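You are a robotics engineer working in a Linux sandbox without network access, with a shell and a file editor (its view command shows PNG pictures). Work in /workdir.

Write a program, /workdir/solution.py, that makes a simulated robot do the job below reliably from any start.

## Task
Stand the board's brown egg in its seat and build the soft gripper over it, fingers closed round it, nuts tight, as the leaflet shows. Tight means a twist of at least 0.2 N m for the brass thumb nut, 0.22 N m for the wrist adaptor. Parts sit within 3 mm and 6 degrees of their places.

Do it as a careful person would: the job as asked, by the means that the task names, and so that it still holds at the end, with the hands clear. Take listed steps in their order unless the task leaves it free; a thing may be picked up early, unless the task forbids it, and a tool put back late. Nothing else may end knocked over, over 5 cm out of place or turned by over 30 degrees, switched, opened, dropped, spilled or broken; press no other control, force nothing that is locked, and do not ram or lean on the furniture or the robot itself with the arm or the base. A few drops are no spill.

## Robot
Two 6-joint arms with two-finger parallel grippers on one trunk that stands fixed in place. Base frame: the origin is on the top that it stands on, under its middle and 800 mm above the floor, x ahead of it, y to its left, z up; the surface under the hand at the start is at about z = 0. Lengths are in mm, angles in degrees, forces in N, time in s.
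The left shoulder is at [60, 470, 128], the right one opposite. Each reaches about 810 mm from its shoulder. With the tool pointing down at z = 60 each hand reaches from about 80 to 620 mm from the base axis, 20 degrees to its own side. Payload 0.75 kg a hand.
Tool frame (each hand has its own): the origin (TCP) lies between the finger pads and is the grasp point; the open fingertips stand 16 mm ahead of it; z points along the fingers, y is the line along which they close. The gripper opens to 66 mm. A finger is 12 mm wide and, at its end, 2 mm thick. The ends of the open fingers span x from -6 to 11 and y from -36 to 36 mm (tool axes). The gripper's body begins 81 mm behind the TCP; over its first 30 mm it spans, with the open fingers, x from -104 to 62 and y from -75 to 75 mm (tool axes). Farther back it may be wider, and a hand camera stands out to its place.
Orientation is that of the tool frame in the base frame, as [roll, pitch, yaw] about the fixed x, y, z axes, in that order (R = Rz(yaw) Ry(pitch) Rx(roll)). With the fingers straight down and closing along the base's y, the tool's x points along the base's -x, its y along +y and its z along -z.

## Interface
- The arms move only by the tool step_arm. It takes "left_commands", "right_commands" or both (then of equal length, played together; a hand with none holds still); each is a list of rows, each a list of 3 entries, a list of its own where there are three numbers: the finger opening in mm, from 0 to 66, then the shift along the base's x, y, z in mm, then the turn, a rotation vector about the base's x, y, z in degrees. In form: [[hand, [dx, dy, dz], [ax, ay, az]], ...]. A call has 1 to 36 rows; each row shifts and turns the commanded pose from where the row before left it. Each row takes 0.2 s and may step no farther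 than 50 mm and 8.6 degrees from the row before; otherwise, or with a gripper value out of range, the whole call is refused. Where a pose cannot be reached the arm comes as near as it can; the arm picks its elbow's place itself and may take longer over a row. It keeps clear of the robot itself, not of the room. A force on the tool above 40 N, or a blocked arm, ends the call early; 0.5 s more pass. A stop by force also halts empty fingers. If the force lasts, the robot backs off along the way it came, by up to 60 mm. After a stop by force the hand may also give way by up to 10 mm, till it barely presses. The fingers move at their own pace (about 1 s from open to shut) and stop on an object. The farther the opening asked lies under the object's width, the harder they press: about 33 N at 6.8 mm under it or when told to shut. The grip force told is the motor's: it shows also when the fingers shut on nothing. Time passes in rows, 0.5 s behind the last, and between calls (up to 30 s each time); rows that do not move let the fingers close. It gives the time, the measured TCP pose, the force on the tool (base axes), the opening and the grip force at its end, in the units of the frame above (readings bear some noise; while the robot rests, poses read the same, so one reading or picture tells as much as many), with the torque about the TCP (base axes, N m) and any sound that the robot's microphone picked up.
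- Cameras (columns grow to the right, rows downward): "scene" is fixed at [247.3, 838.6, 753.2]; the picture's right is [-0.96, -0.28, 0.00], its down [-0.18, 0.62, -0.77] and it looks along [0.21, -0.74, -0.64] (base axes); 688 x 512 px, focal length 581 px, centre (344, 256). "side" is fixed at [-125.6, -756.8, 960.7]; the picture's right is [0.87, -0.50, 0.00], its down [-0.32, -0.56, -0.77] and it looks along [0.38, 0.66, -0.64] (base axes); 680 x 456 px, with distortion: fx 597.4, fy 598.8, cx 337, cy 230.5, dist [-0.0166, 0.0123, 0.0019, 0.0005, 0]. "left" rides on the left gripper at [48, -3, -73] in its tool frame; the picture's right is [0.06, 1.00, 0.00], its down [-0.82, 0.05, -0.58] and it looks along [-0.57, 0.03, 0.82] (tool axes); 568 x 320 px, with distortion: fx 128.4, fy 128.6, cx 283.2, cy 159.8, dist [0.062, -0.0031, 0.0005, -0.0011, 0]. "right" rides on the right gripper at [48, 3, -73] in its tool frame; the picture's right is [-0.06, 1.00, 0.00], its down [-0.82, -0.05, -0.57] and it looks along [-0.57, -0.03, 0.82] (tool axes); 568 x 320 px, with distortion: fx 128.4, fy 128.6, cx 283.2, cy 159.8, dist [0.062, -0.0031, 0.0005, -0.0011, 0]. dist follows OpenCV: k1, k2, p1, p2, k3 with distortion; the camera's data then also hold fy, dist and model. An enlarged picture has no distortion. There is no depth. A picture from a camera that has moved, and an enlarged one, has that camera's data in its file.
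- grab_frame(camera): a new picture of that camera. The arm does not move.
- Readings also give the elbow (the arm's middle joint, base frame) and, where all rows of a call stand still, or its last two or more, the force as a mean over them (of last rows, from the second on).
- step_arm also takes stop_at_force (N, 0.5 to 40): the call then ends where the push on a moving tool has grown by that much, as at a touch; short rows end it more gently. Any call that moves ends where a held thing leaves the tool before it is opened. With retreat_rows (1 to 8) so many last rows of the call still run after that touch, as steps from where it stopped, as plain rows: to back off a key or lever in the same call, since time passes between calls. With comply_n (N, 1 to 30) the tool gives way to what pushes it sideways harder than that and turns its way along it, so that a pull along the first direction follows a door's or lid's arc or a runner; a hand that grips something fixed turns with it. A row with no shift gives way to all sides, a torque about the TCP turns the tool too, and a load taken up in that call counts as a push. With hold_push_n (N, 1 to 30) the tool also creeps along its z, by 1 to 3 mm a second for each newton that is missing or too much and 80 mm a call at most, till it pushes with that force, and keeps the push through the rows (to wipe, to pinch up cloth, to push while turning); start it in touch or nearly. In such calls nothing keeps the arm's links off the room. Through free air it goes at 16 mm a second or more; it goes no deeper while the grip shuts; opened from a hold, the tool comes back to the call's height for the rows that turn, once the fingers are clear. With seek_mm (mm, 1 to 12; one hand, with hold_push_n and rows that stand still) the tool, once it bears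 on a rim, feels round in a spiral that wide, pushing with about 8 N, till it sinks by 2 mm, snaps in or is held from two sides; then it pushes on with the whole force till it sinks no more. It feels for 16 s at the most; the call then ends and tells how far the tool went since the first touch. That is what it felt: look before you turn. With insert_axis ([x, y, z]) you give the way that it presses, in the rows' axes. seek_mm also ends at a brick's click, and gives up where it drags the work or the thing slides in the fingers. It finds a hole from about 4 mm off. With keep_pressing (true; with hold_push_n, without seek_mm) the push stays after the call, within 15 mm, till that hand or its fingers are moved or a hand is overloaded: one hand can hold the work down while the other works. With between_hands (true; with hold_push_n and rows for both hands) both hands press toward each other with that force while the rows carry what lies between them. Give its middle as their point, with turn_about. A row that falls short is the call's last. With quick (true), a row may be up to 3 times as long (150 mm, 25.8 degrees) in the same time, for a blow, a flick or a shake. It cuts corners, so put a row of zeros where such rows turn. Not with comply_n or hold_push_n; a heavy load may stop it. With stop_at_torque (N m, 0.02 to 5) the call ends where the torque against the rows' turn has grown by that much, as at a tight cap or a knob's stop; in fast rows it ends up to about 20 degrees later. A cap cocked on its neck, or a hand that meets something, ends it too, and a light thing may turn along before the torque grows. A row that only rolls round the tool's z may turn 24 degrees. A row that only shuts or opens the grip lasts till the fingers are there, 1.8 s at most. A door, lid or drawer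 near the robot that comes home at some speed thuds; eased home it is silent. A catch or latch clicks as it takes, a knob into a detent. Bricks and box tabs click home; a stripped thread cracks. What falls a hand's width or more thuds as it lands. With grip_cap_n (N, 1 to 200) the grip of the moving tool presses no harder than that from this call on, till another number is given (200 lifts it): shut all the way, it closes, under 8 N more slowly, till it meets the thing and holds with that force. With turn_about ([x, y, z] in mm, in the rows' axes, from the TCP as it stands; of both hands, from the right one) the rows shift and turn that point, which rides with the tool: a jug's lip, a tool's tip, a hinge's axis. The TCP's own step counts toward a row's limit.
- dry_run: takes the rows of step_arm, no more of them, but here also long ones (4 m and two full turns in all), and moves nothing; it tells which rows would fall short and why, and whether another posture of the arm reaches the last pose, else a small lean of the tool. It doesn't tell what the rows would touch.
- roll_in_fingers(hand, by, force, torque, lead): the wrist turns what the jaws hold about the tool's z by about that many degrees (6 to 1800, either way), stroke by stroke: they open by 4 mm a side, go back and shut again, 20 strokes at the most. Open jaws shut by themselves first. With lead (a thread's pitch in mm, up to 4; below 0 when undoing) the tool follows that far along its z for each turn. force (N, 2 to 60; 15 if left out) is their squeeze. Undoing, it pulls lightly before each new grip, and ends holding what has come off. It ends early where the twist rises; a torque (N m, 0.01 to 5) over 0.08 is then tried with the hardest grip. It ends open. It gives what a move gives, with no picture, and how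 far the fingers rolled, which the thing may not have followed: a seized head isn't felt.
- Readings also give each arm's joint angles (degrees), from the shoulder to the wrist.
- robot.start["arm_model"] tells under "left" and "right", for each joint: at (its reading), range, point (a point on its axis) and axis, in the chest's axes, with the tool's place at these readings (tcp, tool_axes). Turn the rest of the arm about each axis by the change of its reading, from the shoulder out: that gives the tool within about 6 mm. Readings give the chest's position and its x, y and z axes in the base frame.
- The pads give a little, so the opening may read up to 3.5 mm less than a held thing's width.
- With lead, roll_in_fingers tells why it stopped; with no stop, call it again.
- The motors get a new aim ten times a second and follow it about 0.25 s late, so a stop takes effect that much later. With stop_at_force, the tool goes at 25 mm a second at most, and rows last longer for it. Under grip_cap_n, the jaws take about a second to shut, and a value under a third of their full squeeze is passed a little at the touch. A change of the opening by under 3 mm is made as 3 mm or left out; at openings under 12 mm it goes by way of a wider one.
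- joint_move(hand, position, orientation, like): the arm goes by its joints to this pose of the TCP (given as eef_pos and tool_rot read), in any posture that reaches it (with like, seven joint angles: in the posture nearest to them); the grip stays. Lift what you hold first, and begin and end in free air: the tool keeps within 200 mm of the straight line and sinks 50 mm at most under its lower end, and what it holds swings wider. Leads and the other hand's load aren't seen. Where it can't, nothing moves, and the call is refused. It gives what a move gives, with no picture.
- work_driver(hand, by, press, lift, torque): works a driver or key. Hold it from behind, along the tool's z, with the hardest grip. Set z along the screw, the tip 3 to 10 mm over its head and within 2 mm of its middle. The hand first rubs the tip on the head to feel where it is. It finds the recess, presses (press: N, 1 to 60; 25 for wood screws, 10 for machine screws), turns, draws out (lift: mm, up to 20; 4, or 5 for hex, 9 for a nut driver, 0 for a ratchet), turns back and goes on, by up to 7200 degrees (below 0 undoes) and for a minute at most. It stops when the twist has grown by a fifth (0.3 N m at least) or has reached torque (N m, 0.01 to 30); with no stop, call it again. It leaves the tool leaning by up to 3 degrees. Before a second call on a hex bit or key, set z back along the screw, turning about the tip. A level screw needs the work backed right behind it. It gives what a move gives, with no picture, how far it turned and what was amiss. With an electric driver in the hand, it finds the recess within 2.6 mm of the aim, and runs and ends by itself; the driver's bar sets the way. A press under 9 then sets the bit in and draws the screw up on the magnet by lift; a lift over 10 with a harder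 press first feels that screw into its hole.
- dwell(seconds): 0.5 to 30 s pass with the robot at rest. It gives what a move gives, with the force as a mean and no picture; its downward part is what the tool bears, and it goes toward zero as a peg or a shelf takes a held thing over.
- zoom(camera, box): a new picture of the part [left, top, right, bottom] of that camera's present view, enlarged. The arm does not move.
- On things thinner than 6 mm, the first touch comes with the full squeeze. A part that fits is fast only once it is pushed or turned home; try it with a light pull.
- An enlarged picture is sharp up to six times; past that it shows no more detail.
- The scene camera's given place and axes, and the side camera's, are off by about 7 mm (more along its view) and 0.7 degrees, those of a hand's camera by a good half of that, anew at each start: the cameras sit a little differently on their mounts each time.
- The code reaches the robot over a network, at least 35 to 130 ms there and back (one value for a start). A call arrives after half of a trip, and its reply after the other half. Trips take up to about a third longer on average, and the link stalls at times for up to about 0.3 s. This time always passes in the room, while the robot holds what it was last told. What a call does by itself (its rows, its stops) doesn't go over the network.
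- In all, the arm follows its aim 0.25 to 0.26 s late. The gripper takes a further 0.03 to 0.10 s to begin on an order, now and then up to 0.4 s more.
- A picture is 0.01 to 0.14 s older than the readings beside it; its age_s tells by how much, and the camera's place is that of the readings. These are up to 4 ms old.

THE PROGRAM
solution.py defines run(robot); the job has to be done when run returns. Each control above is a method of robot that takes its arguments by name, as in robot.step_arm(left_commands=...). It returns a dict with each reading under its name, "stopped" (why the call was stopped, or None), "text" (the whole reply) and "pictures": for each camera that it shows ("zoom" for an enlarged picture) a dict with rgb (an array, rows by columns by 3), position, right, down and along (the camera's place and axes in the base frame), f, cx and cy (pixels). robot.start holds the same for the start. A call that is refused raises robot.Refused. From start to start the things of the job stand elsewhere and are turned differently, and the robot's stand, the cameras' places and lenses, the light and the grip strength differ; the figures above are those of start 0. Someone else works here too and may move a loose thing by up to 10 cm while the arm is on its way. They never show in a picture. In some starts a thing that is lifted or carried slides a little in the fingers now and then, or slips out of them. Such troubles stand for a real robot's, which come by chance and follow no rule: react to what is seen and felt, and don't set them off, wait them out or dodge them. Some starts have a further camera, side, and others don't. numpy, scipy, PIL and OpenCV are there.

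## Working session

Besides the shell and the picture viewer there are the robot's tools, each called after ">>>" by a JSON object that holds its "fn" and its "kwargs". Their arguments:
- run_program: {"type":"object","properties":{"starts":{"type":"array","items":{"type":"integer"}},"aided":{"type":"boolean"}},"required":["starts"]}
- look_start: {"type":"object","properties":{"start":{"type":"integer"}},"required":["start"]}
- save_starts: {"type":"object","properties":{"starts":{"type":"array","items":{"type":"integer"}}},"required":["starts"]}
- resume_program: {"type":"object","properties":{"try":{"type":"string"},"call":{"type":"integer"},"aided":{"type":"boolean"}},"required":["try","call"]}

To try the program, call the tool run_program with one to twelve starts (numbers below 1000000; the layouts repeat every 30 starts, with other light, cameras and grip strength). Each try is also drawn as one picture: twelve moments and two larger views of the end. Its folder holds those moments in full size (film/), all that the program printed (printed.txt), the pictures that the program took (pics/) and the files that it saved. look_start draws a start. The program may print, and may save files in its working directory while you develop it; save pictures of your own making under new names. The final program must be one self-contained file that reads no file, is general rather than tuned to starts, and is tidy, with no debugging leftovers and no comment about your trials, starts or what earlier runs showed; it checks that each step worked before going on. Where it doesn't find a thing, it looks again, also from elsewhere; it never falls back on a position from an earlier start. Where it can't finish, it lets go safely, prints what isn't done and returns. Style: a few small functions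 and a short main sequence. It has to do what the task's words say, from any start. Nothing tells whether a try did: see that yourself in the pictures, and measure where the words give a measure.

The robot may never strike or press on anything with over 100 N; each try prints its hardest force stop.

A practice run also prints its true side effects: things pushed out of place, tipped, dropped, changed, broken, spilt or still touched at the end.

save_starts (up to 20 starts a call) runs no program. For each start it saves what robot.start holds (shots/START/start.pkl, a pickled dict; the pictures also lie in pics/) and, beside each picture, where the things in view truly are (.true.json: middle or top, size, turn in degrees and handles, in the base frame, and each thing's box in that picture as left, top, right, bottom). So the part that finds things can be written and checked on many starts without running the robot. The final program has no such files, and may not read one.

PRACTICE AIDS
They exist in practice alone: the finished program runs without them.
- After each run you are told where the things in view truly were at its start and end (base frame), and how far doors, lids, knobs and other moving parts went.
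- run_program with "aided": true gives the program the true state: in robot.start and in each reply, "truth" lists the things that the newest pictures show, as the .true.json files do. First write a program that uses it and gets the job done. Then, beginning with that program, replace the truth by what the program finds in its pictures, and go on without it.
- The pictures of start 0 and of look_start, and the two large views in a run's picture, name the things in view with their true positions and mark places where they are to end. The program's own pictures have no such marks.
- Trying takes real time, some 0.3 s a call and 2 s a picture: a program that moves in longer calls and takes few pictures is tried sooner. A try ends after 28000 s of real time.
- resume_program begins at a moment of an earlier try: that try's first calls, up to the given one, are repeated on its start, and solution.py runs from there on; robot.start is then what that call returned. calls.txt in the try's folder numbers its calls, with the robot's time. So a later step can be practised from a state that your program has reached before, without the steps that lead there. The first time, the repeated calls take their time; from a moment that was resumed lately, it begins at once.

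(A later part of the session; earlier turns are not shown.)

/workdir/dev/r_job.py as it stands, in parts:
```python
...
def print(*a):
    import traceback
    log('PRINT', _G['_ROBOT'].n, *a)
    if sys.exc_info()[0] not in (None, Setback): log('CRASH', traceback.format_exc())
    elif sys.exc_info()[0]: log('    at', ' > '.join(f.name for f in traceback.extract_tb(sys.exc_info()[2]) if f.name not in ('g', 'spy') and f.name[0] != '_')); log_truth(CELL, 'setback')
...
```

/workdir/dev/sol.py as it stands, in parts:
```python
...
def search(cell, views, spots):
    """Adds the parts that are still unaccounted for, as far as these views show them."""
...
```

```bash
cd /workdir; grep -h -A3 'FLIP' runs/059_start2{43,52}/log.txt | cut -c1-260 | head -50; sed -n 244,270p dev/hooks.py; grep -c FLIP runs/05[4-9]_start*/log.txt
```

```text
   FLIP 1540 [71.2, 51.4, 0.0, 3.5, -18.0, 100.5, -167.1]
   UNFLIP [71.2, 52.0, 0.0, 3.5, -18.1, 104.2, -167.9]
   send 1541 left 51 rows from [ 46.   67.8  16.7  33.3  82.7 109.2] to [  71.5   17.3   71.   -20.5   54.8 -156.7] miss [ -0.3  27.  -52.    2.8  42.1  -8.7] F [  7.6 -21.2  15.4] None time: 1809.2 | left_eef_pos: [305.7, -63.2, 256.2] | left_tool_rot: [-168.
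   FLIP 1542 [71.5, 51.2, 0.0, 3.5, -17.0, 101.5, -167.7]
   UNFLIP [71.5, 51.7, 0.0, 3.6, -17.4, 105.2, -167.9]
   send 1543 left 6 rows from [  71.2   44.3   18.9  -17.7   96.9 -165.4] to [  71.5   17.3   71.   -20.5   54.8 -156.7] miss [  0.   27.2 -53.    3.5  43.6  -9. ] F [  6.2 -20.7  14.8] None time: 1812.7 | left_eef_pos: [298.8, -62.4, 257.5] | left_tool_rot: [
   FLIP 1544 [71.5, 51.7, 0.0, 3.5, -18.1, 102.8, -167.9]
   UNFLIP [71.5, 52.2, 0.0, 3.6, -18.5, 106.5, -168.2]
   send 1545 left 6 rows from [  71.5   44.5   17.9  -17.    98.4 -165.7] to [  71.5   17.3   71.   -20.5   54.8 -156.7] miss [  0.   27.4 -52.2   2.5  44.5  -9. ] F [  6.3 -21.4  14.9] None time: 1816.2 | left_eef_pos: [300.8, -57.7, 251.4] | left_tool_rot: [
   FLIP 1546 [71.2, 52.3, 0.0, 3.5, -18.2, 107.4, -169.1]
   UNFLIP [71.2, 53.0, 0.0, 3.6, -18.4, 111.5, -169.7]
   FLIP 1548 [71.2, 52.4, 0.0, 3.5, -18.5, 106.6, -169.5]
   UNFLIP [71.2, 52.9, 0.0, 3.6, -18.7, 110.7, -169.9]
   FLIP 1550 [71.2, 48.9, 0.0, 3.3, -17.7, 101.3, -169.5]
   UNFLIP [71.2, 49.5, 0.0, 3.4, -18.0, 104.7, -169.8]
   send 1551 left 6 rows from [  71.2   45.8   17.8  -18.1  104.1 -167.4] to [  71.5   17.3   71.   -20.5   54.8 -156.7] miss [ -0.3  24.3 -51.6   3.   42.3 -10.6] F [  6.8 -19.1  15.5] None time: 1823.3 | left_eef_pos: [302.1, -56.6, 280.8] | left_tool_rot: [
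   FLIP 1552 [71.2, 49.5, 0.0, 3.4, -18.5, 100.8, -169.4]
   UNFLIP [71.2, 50.1, 0.0, 3.5, -18.8, 104.6, -169.7]
   send 1553 left 6 rows from [  71.2   41.6   19.3  -17.5   97.1 -167.3] to [  71.5   17.3   71.   -20.5   54.8 -156.7] miss [ -0.3  25.2 -52.3   2.1  42.6 -10.5] F [  6.9 -19.   15.4] None time: 1826.8 | left_eef_pos: [305.1, -56.9, 276.0] | left_tool_rot: [
   FLIP 1554 [71.8, 50.1, 0.0, 3.5, -17.6, 101.0, -168.3]
   UNFLIP [71.8, 50.7, 0.0, 3.5, -17.8, 104.9, -168.6]
   send 1555 left 6 rows from [  71.2   42.5   18.7  -18.4   97.4 -167.2] to [  71.5   17.3   71.   -20.5   54.8 -156.7] miss [  0.3  25.7 -52.    3.2  42.7  -9.5] F [  7.1 -20.1  16.7] None time: 1830.3 | left_eef_pos: [296.9, -61.7, 268.3] | left_tool_rot: [
bring calls 1538-1555 SETBACK the left arm has no free way
PRINT 1555 Once more: the left arm has no free way.
--
   FLIP 1562 [71.8, 50.9, 0.0, 3.5, -17.8, 104.9, -168.7]
   UNFLIP [71.8, 51.4, 0.0, 3.6, -18.1, 108.8, -169.1]
   FLIP 1564 [71.8, 51.4, 0.0, 3.6, -18.1, 109.5, -169.5]
   UNFLIP [71.8, 51.9, 0.0, 3.6, -18.4, 113.5, -170.1]
   FLIP 1566 [71.8, 50.9, 0.0, 3.5, -17.6, 108.8, -169.4]
   UNFLIP [71.8, 51.5, 0.0, 3.6, -17.7, 112.9, -169.8]
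   FLIP 1568 [72.2, 49.6, 0.0, 3.5, -17.8, 108.0, -169.5]
   UNFLIP [72.3, 50.0, 0.0, 3.6, -18.0, 111.9, -169.9]
   see 1570 left ring True score 0.84 seen 162 sur 0 step [-0.1  0.1 -0.2  0.1  0.4  0. ] doubt [0.3 0.2 1.1 1.1 1.3 0. ]
draw_out calls 1563-1570 t 1852 cpu 0.3 
   FLIP 1572 [24.4, 71.5, 0.0, 1.2, 36.5, 126.9, 89.3]
   UNFLIP [24.4, 53.6, 0.0, 38.2, 31.2, 112.5, 78.4]
   STOP 1573 stopped in row 13 (left hand): the arm was blocked; the commanded pose is now the measured one
   send 1573 left 48 rows from [  72.3   42.    19.6  -17.3  104.3 -167.3] to [21.  28.9 89.  36.  74.2 65.1] miss [  3.5  24.5 -50.6  -4.8  38.2  13.4] F [ 8.6 -3.7  0.7] stopped in row 13 (left hand): the arm was blocked; the commanded pose is now the measur
bring calls 1570-1573 SETBACK the left arm met something
--
   FLIP 596 [73.4, 51.2, 0.0, 2.1, -44.7, 112.5, -80.5]
   UNFLIP [73.4, 51.2, 0.0, 2.1, -45.5, 115.4, -82.0]
   send 597 left 14 rows from [ 43.   46.4  17.7  15.4 106.4 -52.5] to [ 75.2  24.9  56.5 -43.4  88.9 -61.7] miss [ -1.8  17.2 -36.    0.5  19.9 -13.3] F [ 2.8 -7.4  7.3] None time: 722.9 | left_eef_pos: [331.4, 9.6, 296.1] | left_tool_rot: [153.9, -31.6, 56.6
   FLIP 598 [73.9, 51.2, 0.0, 2.1, -46.0, 115.3, -81.3]
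   UNFLIP [73.9, 51.3, 0.0, 2.0, -46.5, 118.2, -82.1]
   send 599 left 5 rows from [ 73.4  42.1  20.4 -42.8 108.8 -75. ] to [ 75.2  24.9  56.5 -43.4  88.9 -61.7] miss [ -1.3  17.  -35.7  -0.   22.7 -12.9] F [ 2.6 -6.8  6.9] None time: 725.9 | left_eef_pos: [323.5, 16.5, 294.9] | left_tool_rot: [155.9, -32.6, 57.2
   FLIP 600 [73.9, 51.4, 0.0, 2.0, -46.5, 115.7, -82.1]
   UNFLIP [73.9, 51.4, 0.0, 1.9, -46.9, 118.5, -83.3]
   send 601 left 4 rows from [ 74.   41.9  20.8 -43.4 111.5 -74.7] to [ 75.2  24.9  56.5 -43.4  88.9 -61.7] miss [ -1.3  17.  -35.5  -0.2  22.9 -14. ] F [ 0.4 -5.6  4.9] None time: 728.8 | left_eef_pos: [323.8, 17.8, 294.8] | left_tool_rot: [156.7, -33.3, 56.2
    at = (arm.reading @ arm.camera.mounts[0])[:3, 3]
    f = min(glob.glob('/workdir/runs/%s/pics/*zoom.json' % folder), key=lambda f: norm(json.load(open(f))['position'] - at))
    p = json.load(open(f)); p['rgb'] = cv2.imread(f[:-4] + 'png')[..., ::-1].copy()
    return c.stamp(View(p), arm.camera)

_JOB = {'egg seat': 'seat', 'test egg': 'egg', 'gripper palm': 'palm', 'seal ring': 'ring', 'air manifold': 'manifold', 'brass thumb nut': 'nut', 'wrist adaptor': 'adaptor', 'inlet coupling': 'coupling', 'bellows finger': 'finger', 'trial stand': 'stand'}
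def log_truth(cell, tag='', only=None):
    things = cell.robot.__dict__.get('truth')
    if not things: return
    if isinstance(things, dict): things = things.get('things', [])
    things = [t for t in things if t.get('name') in _JOB]; o = cell.stand.world()[:3, 3] * (1, 1, 0)
    for t in things:
        if t['name'] == 'trial stand': o = (np.array(t['centre']) - move(about(Z, t['yaw']), 16 * X)) * (1, 1, 0)
    log('    TRUTH', tag, '; '.join('%s %s y%d t%d' % (_JOB[t['name']], (np.array(t['centre']) - o * (t['name'] != 'trial stand')).round().astype(int).tolist(), t['yaw'], t.get('tilt', 0)) for t in things if norm((np.array(t['centre']) - o)[:2]) < 110 or _JOB[t['name']] == only))
_inspect2, _confirm2, _pinch = sits_right, confirm, pinch
def sits_right(cell, part):
    try: return _inspect2(cell, part)
    finally: log_truth(cell, 'inspect')
_lead, _bearing = Arm.lead, Arm.bearing
def _spied_lead(s, held, goals, *a, **k):
    seen = []
    s.bearing = lambda axis: seen.append(_bearing(s, axis)) or seen[-1]
    try: return _lead(s, held, goals, *a, **k)
    finally:
        del s.bearing
        if max(seen, default=0) > 5: log('    lead', s.robot.n, s.name, 'bearing', np.array(seen), 'F', s.force, 'q', s.q)
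Arm.lead = _spied_lead
runs/054_start150/log.txt:0
runs/054_start151/log.txt:0
runs/054_start154/log.txt:0
runs/054_start162/log.txt:0
runs/054_start163/log.txt:0
runs/054_start165/log.txt:0
runs/054_start166/log.txt:0
runs/054_start167/log.txt:0
runs/054_start170/log.txt:0
runs/054_start173/log.txt:0
runs/054_start174/log.txt:0
runs/054_start176/log.txt:0
runs/055_start180/log.txt:0
runs/055_start182/log.txt:0
runs/055_start183/log.txt:0
runs/055_start184/log.txt:0
runs/055_start188/log.txt:0
runs/055_start190/log.txt:0
runs/055_start193/log.txt:0
runs/055_start195/log.txt:0
runs/055_start199/log.txt:0
runs/055_start204/log.txt:0
runs/055_start205/log.txt:0
runs/055_start209/log.txt:0
runs/056_start210/log.txt:0
runs/056_start211/log.txt:0
runs/056_start212/log.txt:0
runs/056_start214/log.txt:18
runs/056_start215/log.txt:0
runs/056_start218/log.txt:0
runs/056_start220/log.txt:0
runs/056_start222/log.txt:116
runs/056_start225/log.txt:46
runs/056_start234/log.txt:0
runs/056_start236/log.txt:0
runs/056_start239/log.txt:0
runs/059_start240/log.txt:0
runs/059_start241/log.txt:0
runs/059_start242/log.txt:0
runs/059_start243/log.txt:26
runs/059_start244/log.txt:0
runs/059_start245/log.txt:0
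runs/059_start248/log.txt:0
runs/059_start252/log.txt:52
runs/059_start255/log.txt:0
runs/059_start259/log.txt:0
runs/059_start264/log.txt:0
runs/059_start266/log.txt:0
```

```bash
cd /workdir; for s in 214 222 225; do grep -m1 -B4 -A3 ' FLIP' runs/056_start$s/log.txt | cut -c1-220; echo; done; grep -h 'send .* rows from' runs/05[4-9]_start*/log.txt | python3 -c "
import sys,re
for l in sys.stdin:
    m=re.search(r'send (\d+) \w+ (\d+) rows from \[(.*?)\] to \[(.*?)\] miss \[(.*?)\]',l)
    if not m: continue
    a,b,c=[[float(x) for x in m.group(i).split()] for i in (3,4,5)]
    if abs(c[2])>12 and a[2]>21: print(m.group(1),m.group(2),a,b,c, l[l.find('F ['):][:90])
" | head -20
```

```text
   see 1317 scene stand True score 0.84 seen 80 sur 5 step [-0.5  1.8  0.6 -0.7  0.1 -0.3] doubt [2.7 2.8 1.1 0.6 0.6 2. ]
   see 1317 scene finger False score 0.30 seen 153 sur 5 / score 0.38 seen 150 sur 13 step [ 0.1  1.2  1.2 -0.4 -4.   1.9] doubt [0.6 0.6 0.7 0.4 0.6 0.5]
    watch 1317 scene False [ 36.8   1.6 -10.8  -1.4 -14.3  -0.8] F [-1.4 -1.4 -0.7] stand [ 4.1  1.2  0.9 -0.6  0.2  2.5]
    watch 1318 side False [ 36.8   1.6 -10.8  -1.4 -14.3  -0.8] F [-1.4 -1.4 -0.7] stand [ 4.1  1.2  0.9 -0.6  0.2  2.5]
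   FLIP 1324 [55.6, 53.8, 0.0, 3.7, 2.9, 98.8, -3.3]
   UNFLIP [55.6, 53.8, 0.0, 7.4, 2.9, 98.4, -3.5]
   FLIP 1326 [55.6, 52.4, 0.0, 9.2, 2.9, 96.5, -3.4]
   UNFLIP [55.5, 53.9, 0.0, 11.8, 2.8, 98.1, -3.5]

    pinch 1563-1569 [ 0.2  0.9 -0.3  0.3 -0.2 -0.3] w 13.0 q [30.5 59.9 42.5 46.2 92.5 67.5]
pick ring calls 1546-1569 t 1790 cpu 1.1 back 75 width 13.0 off [-0.9 -0.  -0.5 -0.1  0.3  0.4]
   see 1574 right ring True score 0.75 seen 197 sur 1 step [ 0.2 -0.3  0.4 -0.3  0.2 -0. ] doubt [0.3 1.3 1.2 4.  2.  0. ]
draw_out calls 1569-1574 t 1794 cpu 0.4 
   FLIP 1576 [80.8, 61.5, 0.0, 2.2, -22.0, 89.9, 31.5]
   UNFLIP [81.0, 64.0, 0.0, 2.1, -22.1, 90.9, 31.5]
   send 1577 right 29 rows from [ 27.3  70.3  11.3  48.9 111.   81.4] to [ 82.3  38.2  71.6 -37.3  40.6  54.5] miss [ -1.4  16.5 -50.8  15.1  41.6 -19.4] F [-0.6  0.5 -3.4] None time: 1803.6 | left_eef_pos: [297.0, 506.8
   FLIP 1578 [81.0, 62.9, 0.0, 3.4, -22.0, 90.2, 31.6]

   see 1348 side palm True score 0.77 seen 661 sur 3 step [ 0.  -0.1 -0.   0.  -0.1  0. ] doubt [0.2 0.2 0.2 0.1 0.1 0.1]
   see 1348 side stand True score 0.79 seen 99 sur 1 step [ 0.   0.1 -0.1  0.  -0.  -0. ] doubt [0.2 0.3 0.2 0.1 0.1 0.1]
   see 1348 side finger True score 0.73 seen 151 sur 10 step [ 0.   0.   0.6 -0.3 -0.   0.4] doubt [0.2 0.3 0.3 0.4 0.4 0.4]
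    watch 1348 side True [ 41.1  -1.1   2.4  -1.9 -26.3   1.7] F [-0.8 -2.5 -0.4] stand [-4.3 -4.4 -0.  -0.2 -0.2  7.4]
   FLIP 1355 [61.4, 57.6, 0.0, 4.2, -3.9, 86.3, 16.5]
   UNFLIP [61.5, 58.0, 0.0, 7.9, -3.6, 87.0, 16.3]
   EGG 1357 t 1539 step_arm tilt 12 [353.0, 42.0, 82.0] 62.0
   FLIP 1357 [61.5, 57.6, 0.0, 8.9, -3.6, 86.7, 16.2]

574 4 [54.0, 28.0, 59.6, -9.9, 63.0, 27.4] [58.7, 38.3, 41.8, -23.0, 81.7, 59.1] [-2.6, -8.0, 14.2, 6.7, -14.3, -18.9] F [3.7 8.  6.1] stopped in row 3 (right hand): the torque grew by the amount asked; the co
1581 6 [81.0, 54.7, 21.1, -22.0, 83.0, 34.7] [82.3, 38.2, 71.6, -37.3, 40.6, 54.5] [-1.3, 18.2, -51.0, 14.3, 42.0, -19.1] F [ 1.9 11.1  6. ] None time: 1807.8 | left_eef_pos: [297.0, 506.8, 359.6] | left_tool_rot
1647 5 [83.4, 61.3, 21.5, -32.1, 70.8, 39.4] [82.3, 38.4, 67.2, -38.3, 37.5, 51.6] [2.5, 23.5, -46.8, 3.6, 32.8, -11.5] F [ 2.4 17.6  7.8] None time: 1881.0 | left_eef_pos: [296.9, 506.8, 359.6] | left_tool_rot
1839 33 [11.1, 2.7, 125.1, 27.7, 75.7, -84.2] [38.5, 11.1, 93.6, 78.6, 51.0, 87.4] [-23.4, -12.3, 22.1, -35.8, 15.5, -143.6] F [ 0.7 -0.5 -4. ] stopped in row 6 (right hand): the held thing left the tool; the comman
605 4 [74.3, 41.9, 21.1, -43.9, 111.8, -75.3] [75.2, 24.9, 56.5, -43.4, 88.9, -61.7] [-1.0, 17.1, -35.5, -0.8, 22.8, -13.9] F [ 1.8 -4.5  5.5] None time: 734.4 | left_eef_pos: [322.4, 16.6, 294.8] | left_tool_rot: 
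617 16 [74.2, 42.0, 21.1, -43.6, 116.0, -76.6] [48.3, 31.8, 39.4, 1.0, 90.6, -2.0] [0.2, 8.6, -17.3, -2.6, 14.8, 0.5] F [-2.3  1.1  0. ] None time: 745.0 | left_eef_pos: [427.8, 63.4, 260.0] | left_tool_rot: 
619 2 [48.5, 40.5, 22.1, -1.6, 105.5, -1.5] [48.3, 31.8, 39.4, 1.0, 90.6, -2.0] [0.1, 8.7, -17.4, 0.1, 14.4, -0.1] F [-2.6  2.3 -2.3] None time: 747.2 | left_eef_pos: [422.4, 56.0, 260.3] | left_tool_rot: 
621 2 [48.5, 40.6, 22.0, 1.1, 105.0, -2.1] [48.3, 31.8, 39.4, 1.0, 90.6, -2.0] [0.1, 8.6, -17.2, 0.3, 17.4, -0.1] F [-2.  -0.3  0.5] None time: 749.4 | left_eef_pos: [414.7, 63.9, 258.0] | left_tool_rot: 
623 2 [48.4, 40.4, 22.2, 1.3, 108.1, -2.1] [48.3, 31.8, 39.4, 1.0, 90.6, -2.0] [0.1, 8.6, -17.2, -0.5, 16.4, -0.0] F [-0.7  0.7  0.4] None time: 751.6 | left_eef_pos: [418.8, 62.8, 258.6] | left_tool_rot: 
625 2 [48.5, 40.4, 22.2, 0.5, 107.0, -2.0] [48.3, 31.8, 39.4, 1.0, 90.6, -2.0] [0.1, 8.7, -17.3, 0.3, 16.5, -0.1] F [-0.1  1.2  0.3] None time: 753.8 | left_eef_pos: [417.1, 61.1, 258.3] | left_tool_rot: 
627 2 [48.4, 40.5, 22.1, 1.3, 107.1, -2.1] [48.3, 31.8, 39.4, 1.0, 90.6, -2.0] [0.1, 9.0, -17.7, 0.1, 17.0, -0.1] F [-1.4 -0.1  0.7] None time: 756.0 | left_eef_pos: [417.2, 62.4, 257.8] | left_tool_rot: 
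635 7 [48.4, 40.8, 21.7, 1.1, 107.7, -2.1] [55.9, 10.7, 65.7, -14.4, 71.6, 26.3] [0.1, 24.1, -44.2, 0.5, 35.8, -6.5] F [ 3.1 -4.5  5.9] None time: 760.8 | left_eef_pos: [390.7, 61.9, 319.6] | left_tool_rot: 
637 5 [56.0, 34.8, 21.5, -13.9, 107.4, 19.8] [55.9, 10.7, 65.7, -14.4, 71.6, 26.3] [0.1, 24.3, -44.6, 0.5, 38.0, -6.6] F [ 2.6 -4.6  5.8] None time: 764.1 | left_eef_pos: [386.4, 67.0, 317.8] | left_tool_rot: 
639 5 [56.0, 35.0, 21.1, -13.9, 109.6, 19.8] [55.9, 10.7, 65.7, -14.4, 71.6, 26.3] [-0.0, 24.1, -44.3, 0.1, 37.8, -6.6] F [ 1.6 -4.3  5.8] None time: 767.3 | left_eef_pos: [388.3, 68.9, 318.5] | left_tool_rot: 
641 5 [55.9, 34.8, 21.4, -14.3, 109.5, 19.7] [55.9, 10.7, 65.7, -14.4, 71.6, 26.3] [-0.0, 23.8, -44.0, -0.2, 37.1, -6.5] F [ 1.6 -1.9  5.8] None time: 770.5 | left_eef_pos: [390.0, 68.3, 320.2] | left_tool_rot: 
643 5 [55.9, 34.5, 21.7, -14.6, 108.7, 19.8] [55.9, 10.7, 65.7, -14.4, 71.6, 26.3] [-0.0, 23.9, -44.3, -0.3, 38.2, -6.5] F [ 1.9 -2.7  4.3] None time: 773.7 | left_eef_pos: [388.1, 71.3, 319.8] | left_tool_rot: 
645 5 [55.9, 34.6, 21.4, -14.6, 109.8, 19.8] [55.9, 10.7, 65.7, -14.4, 71.6, 26.3] [-0.0, 23.8, -44.1, -0.1, 39.3, -6.4] F [ 2.  -2.1  4.3] None time: 776.9 | left_eef_pos: [384.7, 74.1, 318.8] | left_tool_rot: 
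653 9 [55.9, 34.5, 21.6, -14.4, 111.0, 19.9] [35.2, 17.5, 47.4, 4.4, 107.8, 51.2] [0.4, 13.7, -25.4, -1.7, 8.6, 0.3] F [-3.8  2.6 -1.6] None time: 782.1 | left_eef_pos: [448.0, 182.3, 336.9] | left_tool_rot:
655 4 [35.6, 31.2, 22.0, 2.7, 116.5, 51.5] [35.2, 17.5, 47.4, 4.4, 107.8, 51.2] [0.4, 13.8, -25.4, -1.7, 8.7, 0.3] F [-2.9  2.1 -2. ] None time: 784.7 | left_eef_pos: [448.1, 182.3, 336.5] | left_tool_rot:
657 4 [35.6, 31.3, 22.0, 2.7, 116.5, 51.5] [35.2, 17.5, 47.4, 4.4, 107.8, 51.2] [0.4, 13.8, -25.2, -1.6, 8.6, 0.3] F [-1.8  0.8 -0.6] None time: 787.4 | left_eef_pos: [448.3, 182.3, 335.9] | left_tool_rot:
```

```bash
cd /workdir; cp -r src src_11; cat /tmp/ed.py; cat src/d_belief.py | sed -n 1,89p; sed -n 150,258p src/c_vision.py
```

```text
import re
def sub(f, a, b, n=1):
    s = open('/workdir/src/' + f.replace('.py', '') + '.py').read()
    assert s.count(a) >= 1, (f, a)
    assert n != 1 or s.count(a) == 1, (f, a, s.count(a))
    open('/workdir/src/' + f.replace('.py', '') + '.py', 'w').write(s.replace(a, b))
def fn(f, name, new, indent=''):
    """Replaces a whole def."""
    s = open('/workdir/src/' + f.replace('.py', '') + '.py').read()
    m = re.search(r'^%sdef %s\(.*?(?=^\n%s(?:%s\S|\Z)|^\n\n\S|\n*\Z)' % (indent, name, '' if indent else '\n', indent), s, re.S | re.M)
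    assert m, (f, name)
    tail = s[m.end():]
    new = new.strip('\n') + ('\n' if tail.strip() else '') if new.strip() else ''
    if not new: tail = tail[1 if indent else 2:]
    open('/workdir/src/' + f.replace('.py', '') + '.py', 'w').write(s[:m.start()] + new + tail)
# ------------------------------------------------------------------------------------------------ belief

class Thing:
    """Something rigid, placed in the frame of its parent, or in the base frame."""

    def __init__(self, shape, local, parent=None, sway=np.zeros(6)):
        self.shape, self.local, self.parent, self.sway, self.span = shape, local, parent, sway, slice(0)

    def drift(self, scale):
        """The doubt that a push of this size adds."""
        return spread(np.minimum(np.multiply(scale, self.sway), (60, 60, 1, 1, 1, 15)))

    def world(self):
        return self.local if self.parent is None else self.parent.world() @ self.local

    def slope(self):
        return np.eye(6)

    def nudge(self, step):
        self.local = self.local @ untwist(step)


class Belief:
    """A Kalman filter over the errors of all things, arms and cameras."""

    def __init__(self):
        self.nodes, self.cov = [], np.zeros((0, 0))

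    def reset(self, node, doubt):
        """Takes a node in, or forgets what was learnt about its errors."""
        if node not in self.nodes:
            self.nodes.append(node)
            node.span = slice(len(self.cov), len(self.cov) + len(doubt))
            self.cov = np.pad(self.cov, (0, len(doubt)))
        self.cov[node.span] = self.cov[:, node.span] = 0
        return self.loosen(node, doubt)

    def loosen(self, node, doubt):
        self.cov[node.span, node.span] += doubt
        return node

    def jolt(self, thing, scale=1):
        """Allows for a thing, and for all that it stands on, having been pushed."""
        while isinstance(thing, Thing):
            thing = self.loosen(thing, thing.drift(scale)).parent

    def slope(self, thing, other):
        """How the pose of a thing, seen from another, depends on all the errors."""
        slope, back = np.zeros((6, len(self.cov))), inv(thing.world())
        for node, sign in ((thing, 1), (other, -1)):
            while node is not None:
                slope[:, node.span] += sign * adjoint(back @ node.world()) @ node.slope()
                node = node.parent
        return slope

    def doubt(self, thing, other):
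        slope = self.slope(thing, other)
        return slope @ self.cov @ slope.T

    def learn(self, thing, camera, fit):
        """Takes in a fit that started from the present belief. No fit counts as exact."""
        slope, doubt = self.slope(thing, camera), self.doubt(thing, camera)
        eye = (inv(thing.world()) @ camera.world())[:3, 3]
        floor = np.linalg.inv(np.eye(6) + fit.info @ thing.shape.vagueness(eye))
        pull = floor @ (fit.info @ fit.step + np.linalg.solve(doubt + 1e-8 * np.eye(6), fit.step))
        gain = self.cov @ slope.T @ np.linalg.inv(np.eye(6) + floor @ fit.info @ doubt)
        cov, carry = self.cov - gain @ floor @ fit.info @ slope @ self.cov, np.eye(len(self.cov))
        axes = {node: node.world()[:3, :3] for node in self.nodes if isinstance(node, Thing)}
        for node in self.nodes:
            node.nudge(gain[node.span] @ pull)
        for node, before in axes.items():  # what doubt is left keeps its direction in the room
            carry[node.span, node.span] = np.kron(np.eye(2), node.world()[:3, :3].T @ before)
        self.cov = carry @ (cov + cov.T) / 2 @ carry.T

    def adopt(self, thing, parent):
        """From now on the thing moves with this parent."""
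        slope = self.slope(thing, parent)
        rows = slope @ self.cov
        self.cov[thing.span], self.cov[:, thing.span] = rows, rows.T
        self.cov[thing.span, thing.span] = rows @ slope.T
        thing.local, thing.parent = inv(np.eye(4) if parent is None else parent.world()) @ thing.world(), parent


def loose(where, shift, turn):
    """The covariance of a pose that may shift, and may turn about a point or in a frame."""
    carry = adjoint(where if np.ndim(where) == 2 else pose(at=where))
    return carry @ spread(np.broadcast_to(shift, 3), np.broadcast_to(turn, 3)) @ carry.T


        shifts = np.stack(np.meshgrid(steps, steps), -1).reshape(-1, 2)
        few = slice(None, None, len(marks.weights) // 200 + 1)
        weights = marks.weights[few]
        scores = self.support(marks.pixels[few] + shifts[:, None], marks.across[few], shrink) @ weights
        scores *= (1 - .15 * (shifts ** 2).sum(1) / reach ** 2) / weights.sum()
        return shifts[scores.argmax()], scores.max()


def attraction(offsets, strengths, expected, sigma):
    """How far the nearby edges draw each mark, and how sure it is that there is one."""
    weights = strengths * np.exp(-.5 * ((offsets - expected[:, None]) / sigma) ** 2)
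    total = weights.sum(1)
    return (weights * offsets).sum(1) / np.maximum(total, 1e-9) - expected, total / (total + .12)


def sensitivity(marks):
    """Pixels that each mark moves across its edge for a twist of the shape."""
    return np.c_[marks.normals, np.radians(np.cross(marks.points, marks.normals))] * marks.gain[:, None]


def refine(shape, start, doubt, views, owner=None, widths=(4, 2, 1), guess=None, slack=0.01):
    """Fits a shape to the edges in the views. Its pose is start, with the covariance doubt.

    Each view may also be off by a shift of about slack (mm), and may show the shape a little too fat or too big.
    """
    size = 6 + 4 * len(views)
    x, prior = np.zeros(size), np.zeros((size, size))
    x[:6], prior[:6, :6] = 0 if guess is None else guess, np.linalg.inv(doubt + 1e-8 * np.eye(6))
    prior[6:, 6:] = np.linalg.inv(spread(*[(slack, slack, .12, .25 / shape.radius)] * len(views)))
    for width in widths:
        rows = []
        for i, view in enumerate(views):
            marks = view.marks(shape, start @ untwist(x[:6]), owner)
            if len(marks.weights) > 5:
                slope, own = np.zeros((len(marks.weights), size)), slice(6 + 4 * i, 10 + 4 * i)
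                outward = ((marks.pixels - marks.pixels.mean(0)) * marks.across).sum(1)
                slope[:, :6] = sensitivity(marks)
                slope[:, own] = np.c_[marks.across * marks.gain[:, None], marks.gain + 2, outward]
                marks = marks._replace(pixels=marks.pixels + marks.across * (slope[:, own] @ x[own])[:, None])
                rows.append((slope, marks.weights, *view.peaks(marks, int(2.5 * width + 1))))
        if not rows:
            return Fit(start, np.zeros(6), np.zeros((6, 6)), 0, 0)
        slope, weights, offsets, strengths = map(np.concatenate, zip(*rows))
        step = np.zeros(size)
        for k in range(8):
            sigma = width * (1 - .05 * k)
            pull, sure = attraction(offsets, strengths, slope @ step, sigma)
            weighted = slope.T * weights * sure / max(sigma, 1) ** 2
            info = weighted @ slope + prior
            step += np.linalg.solve(info, weighted @ pull - prior @ (x + step)) * (1.5 if 0 < k < 6 else 1)
        x += step
    sure = attraction(offsets, strengths, slope @ step, 1)[1]
    info = info[:6, :6] - info[:6, 6:] @ np.linalg.solve(info[6:, 6:], info[6:, :6]) - prior[:6, :6]
    return Fit(start @ untwist(x[:6]), x[:6], info, weights @ sure / weights.sum(), weights.sum())


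def track(shape, start, doubt, view, owner=None):
    """Fits a shape in one view, searching as widely as the doubt about its pose calls for."""
    marks = view.marks(shape, start, owner)
    if len(marks.weights) < 6:
        return Fit(start, np.zeros(6), np.zeros((6, 6)), 0, 0)
    slope = sensitivity(marks)
    blur = np.sqrt(np.average(((slope @ doubt) * slope).sum(1), weights=marks.weights))
    widths = [w for w in (4, 2.5) if w < 1.5 * blur] + [1.6, 1]
    draws = np.random.default_rng(0).multivariate_normal(np.zeros(6), doubt, 12 * (blur > 4), 'ignore')
    guesses = []
    for guess in np.r_[np.zeros((1, 6)), draws, -draws][:25 * (blur > 2)]:
        marks = view.marks(shape, start @ untwist(guess), owner)
        if len(marks.weights) > 5:
            slope = sensitivity(marks)
            shift, score = view.slide(marks, int(min(3.5 * blur, 60)))
            gain = doubt @ (slope.T * marks.weights)
            guesses.append((score, guess + np.linalg.solve(gain @ slope + np.eye(6), gain @ marks.across @ shift)))
    guesses = [None] + [guess for _, guess in sorted(guesses, key=lambda g: -g[0])[:3]]
    fits = [refine(shape, start, doubt, [view], owner, widths, guess) for guess in guesses]
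    return max(fits, key=lambda fit: fit.score - .003 * surprise(fit, doubt))


def identify(shape, poses, centre, views, owner=None):
    """Tries a shape in all these poses about a point. Gives the weight of the evidence, and the best fit."""
    guesses = []
    for T in pose(at=centre) @ poses:
        info, pull, total = .02 * np.eye(3), np.zeros(3), 0
        for view in views:
            marks, axes = view.marks(shape, T, owner, blocked=False), view.pose[:3, :2]
            if len(marks.weights) > 5:
                scale = view.focal[0] / norm(view.pose[:3, 3] - centre)
                shift, score = view.slide(marks, int(min(5 + shape.radius / 6, 19) * scale) + 1)
                info, pull = info + axes @ axes.T, pull + axes @ shift / scale
                total += score * marks.weights.sum() ** .5
        guesses.append((total, pose(at=np.linalg.solve(info, pull)) @ T))
    found = []
    for _, T in sorted(guesses, key=lambda guess: -guess[0])[:6]:
        widths = [w for w in (8, 6, 4) if w < (1.2 + shape.radius / 12) * scale_of(views, centre)] + [2.5, 1.5, 1]
        fit = refine(shape, T, loose(shape.middle, 4, 15), views, owner, widths, slack=1.5)
        likeness = np.mean([view.likeness(shape, fit.pose) for view in views])
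        found.append(((fit.score + .5 * likeness - .7) * fit.seen ** .5, fit, likeness))
    return max(found, key=lambda item: item[0])


def scale_of(views, point):
    """The pixels to a millimetre at a point."""
    return np.mean([view.focal[0] / norm(view.pose[:3, 3] - point) for view in views])


def surprise(fit, doubt):
    return fit.step @ np.linalg.solve(doubt + 1e-6 * np.eye(6), fit.step)
```

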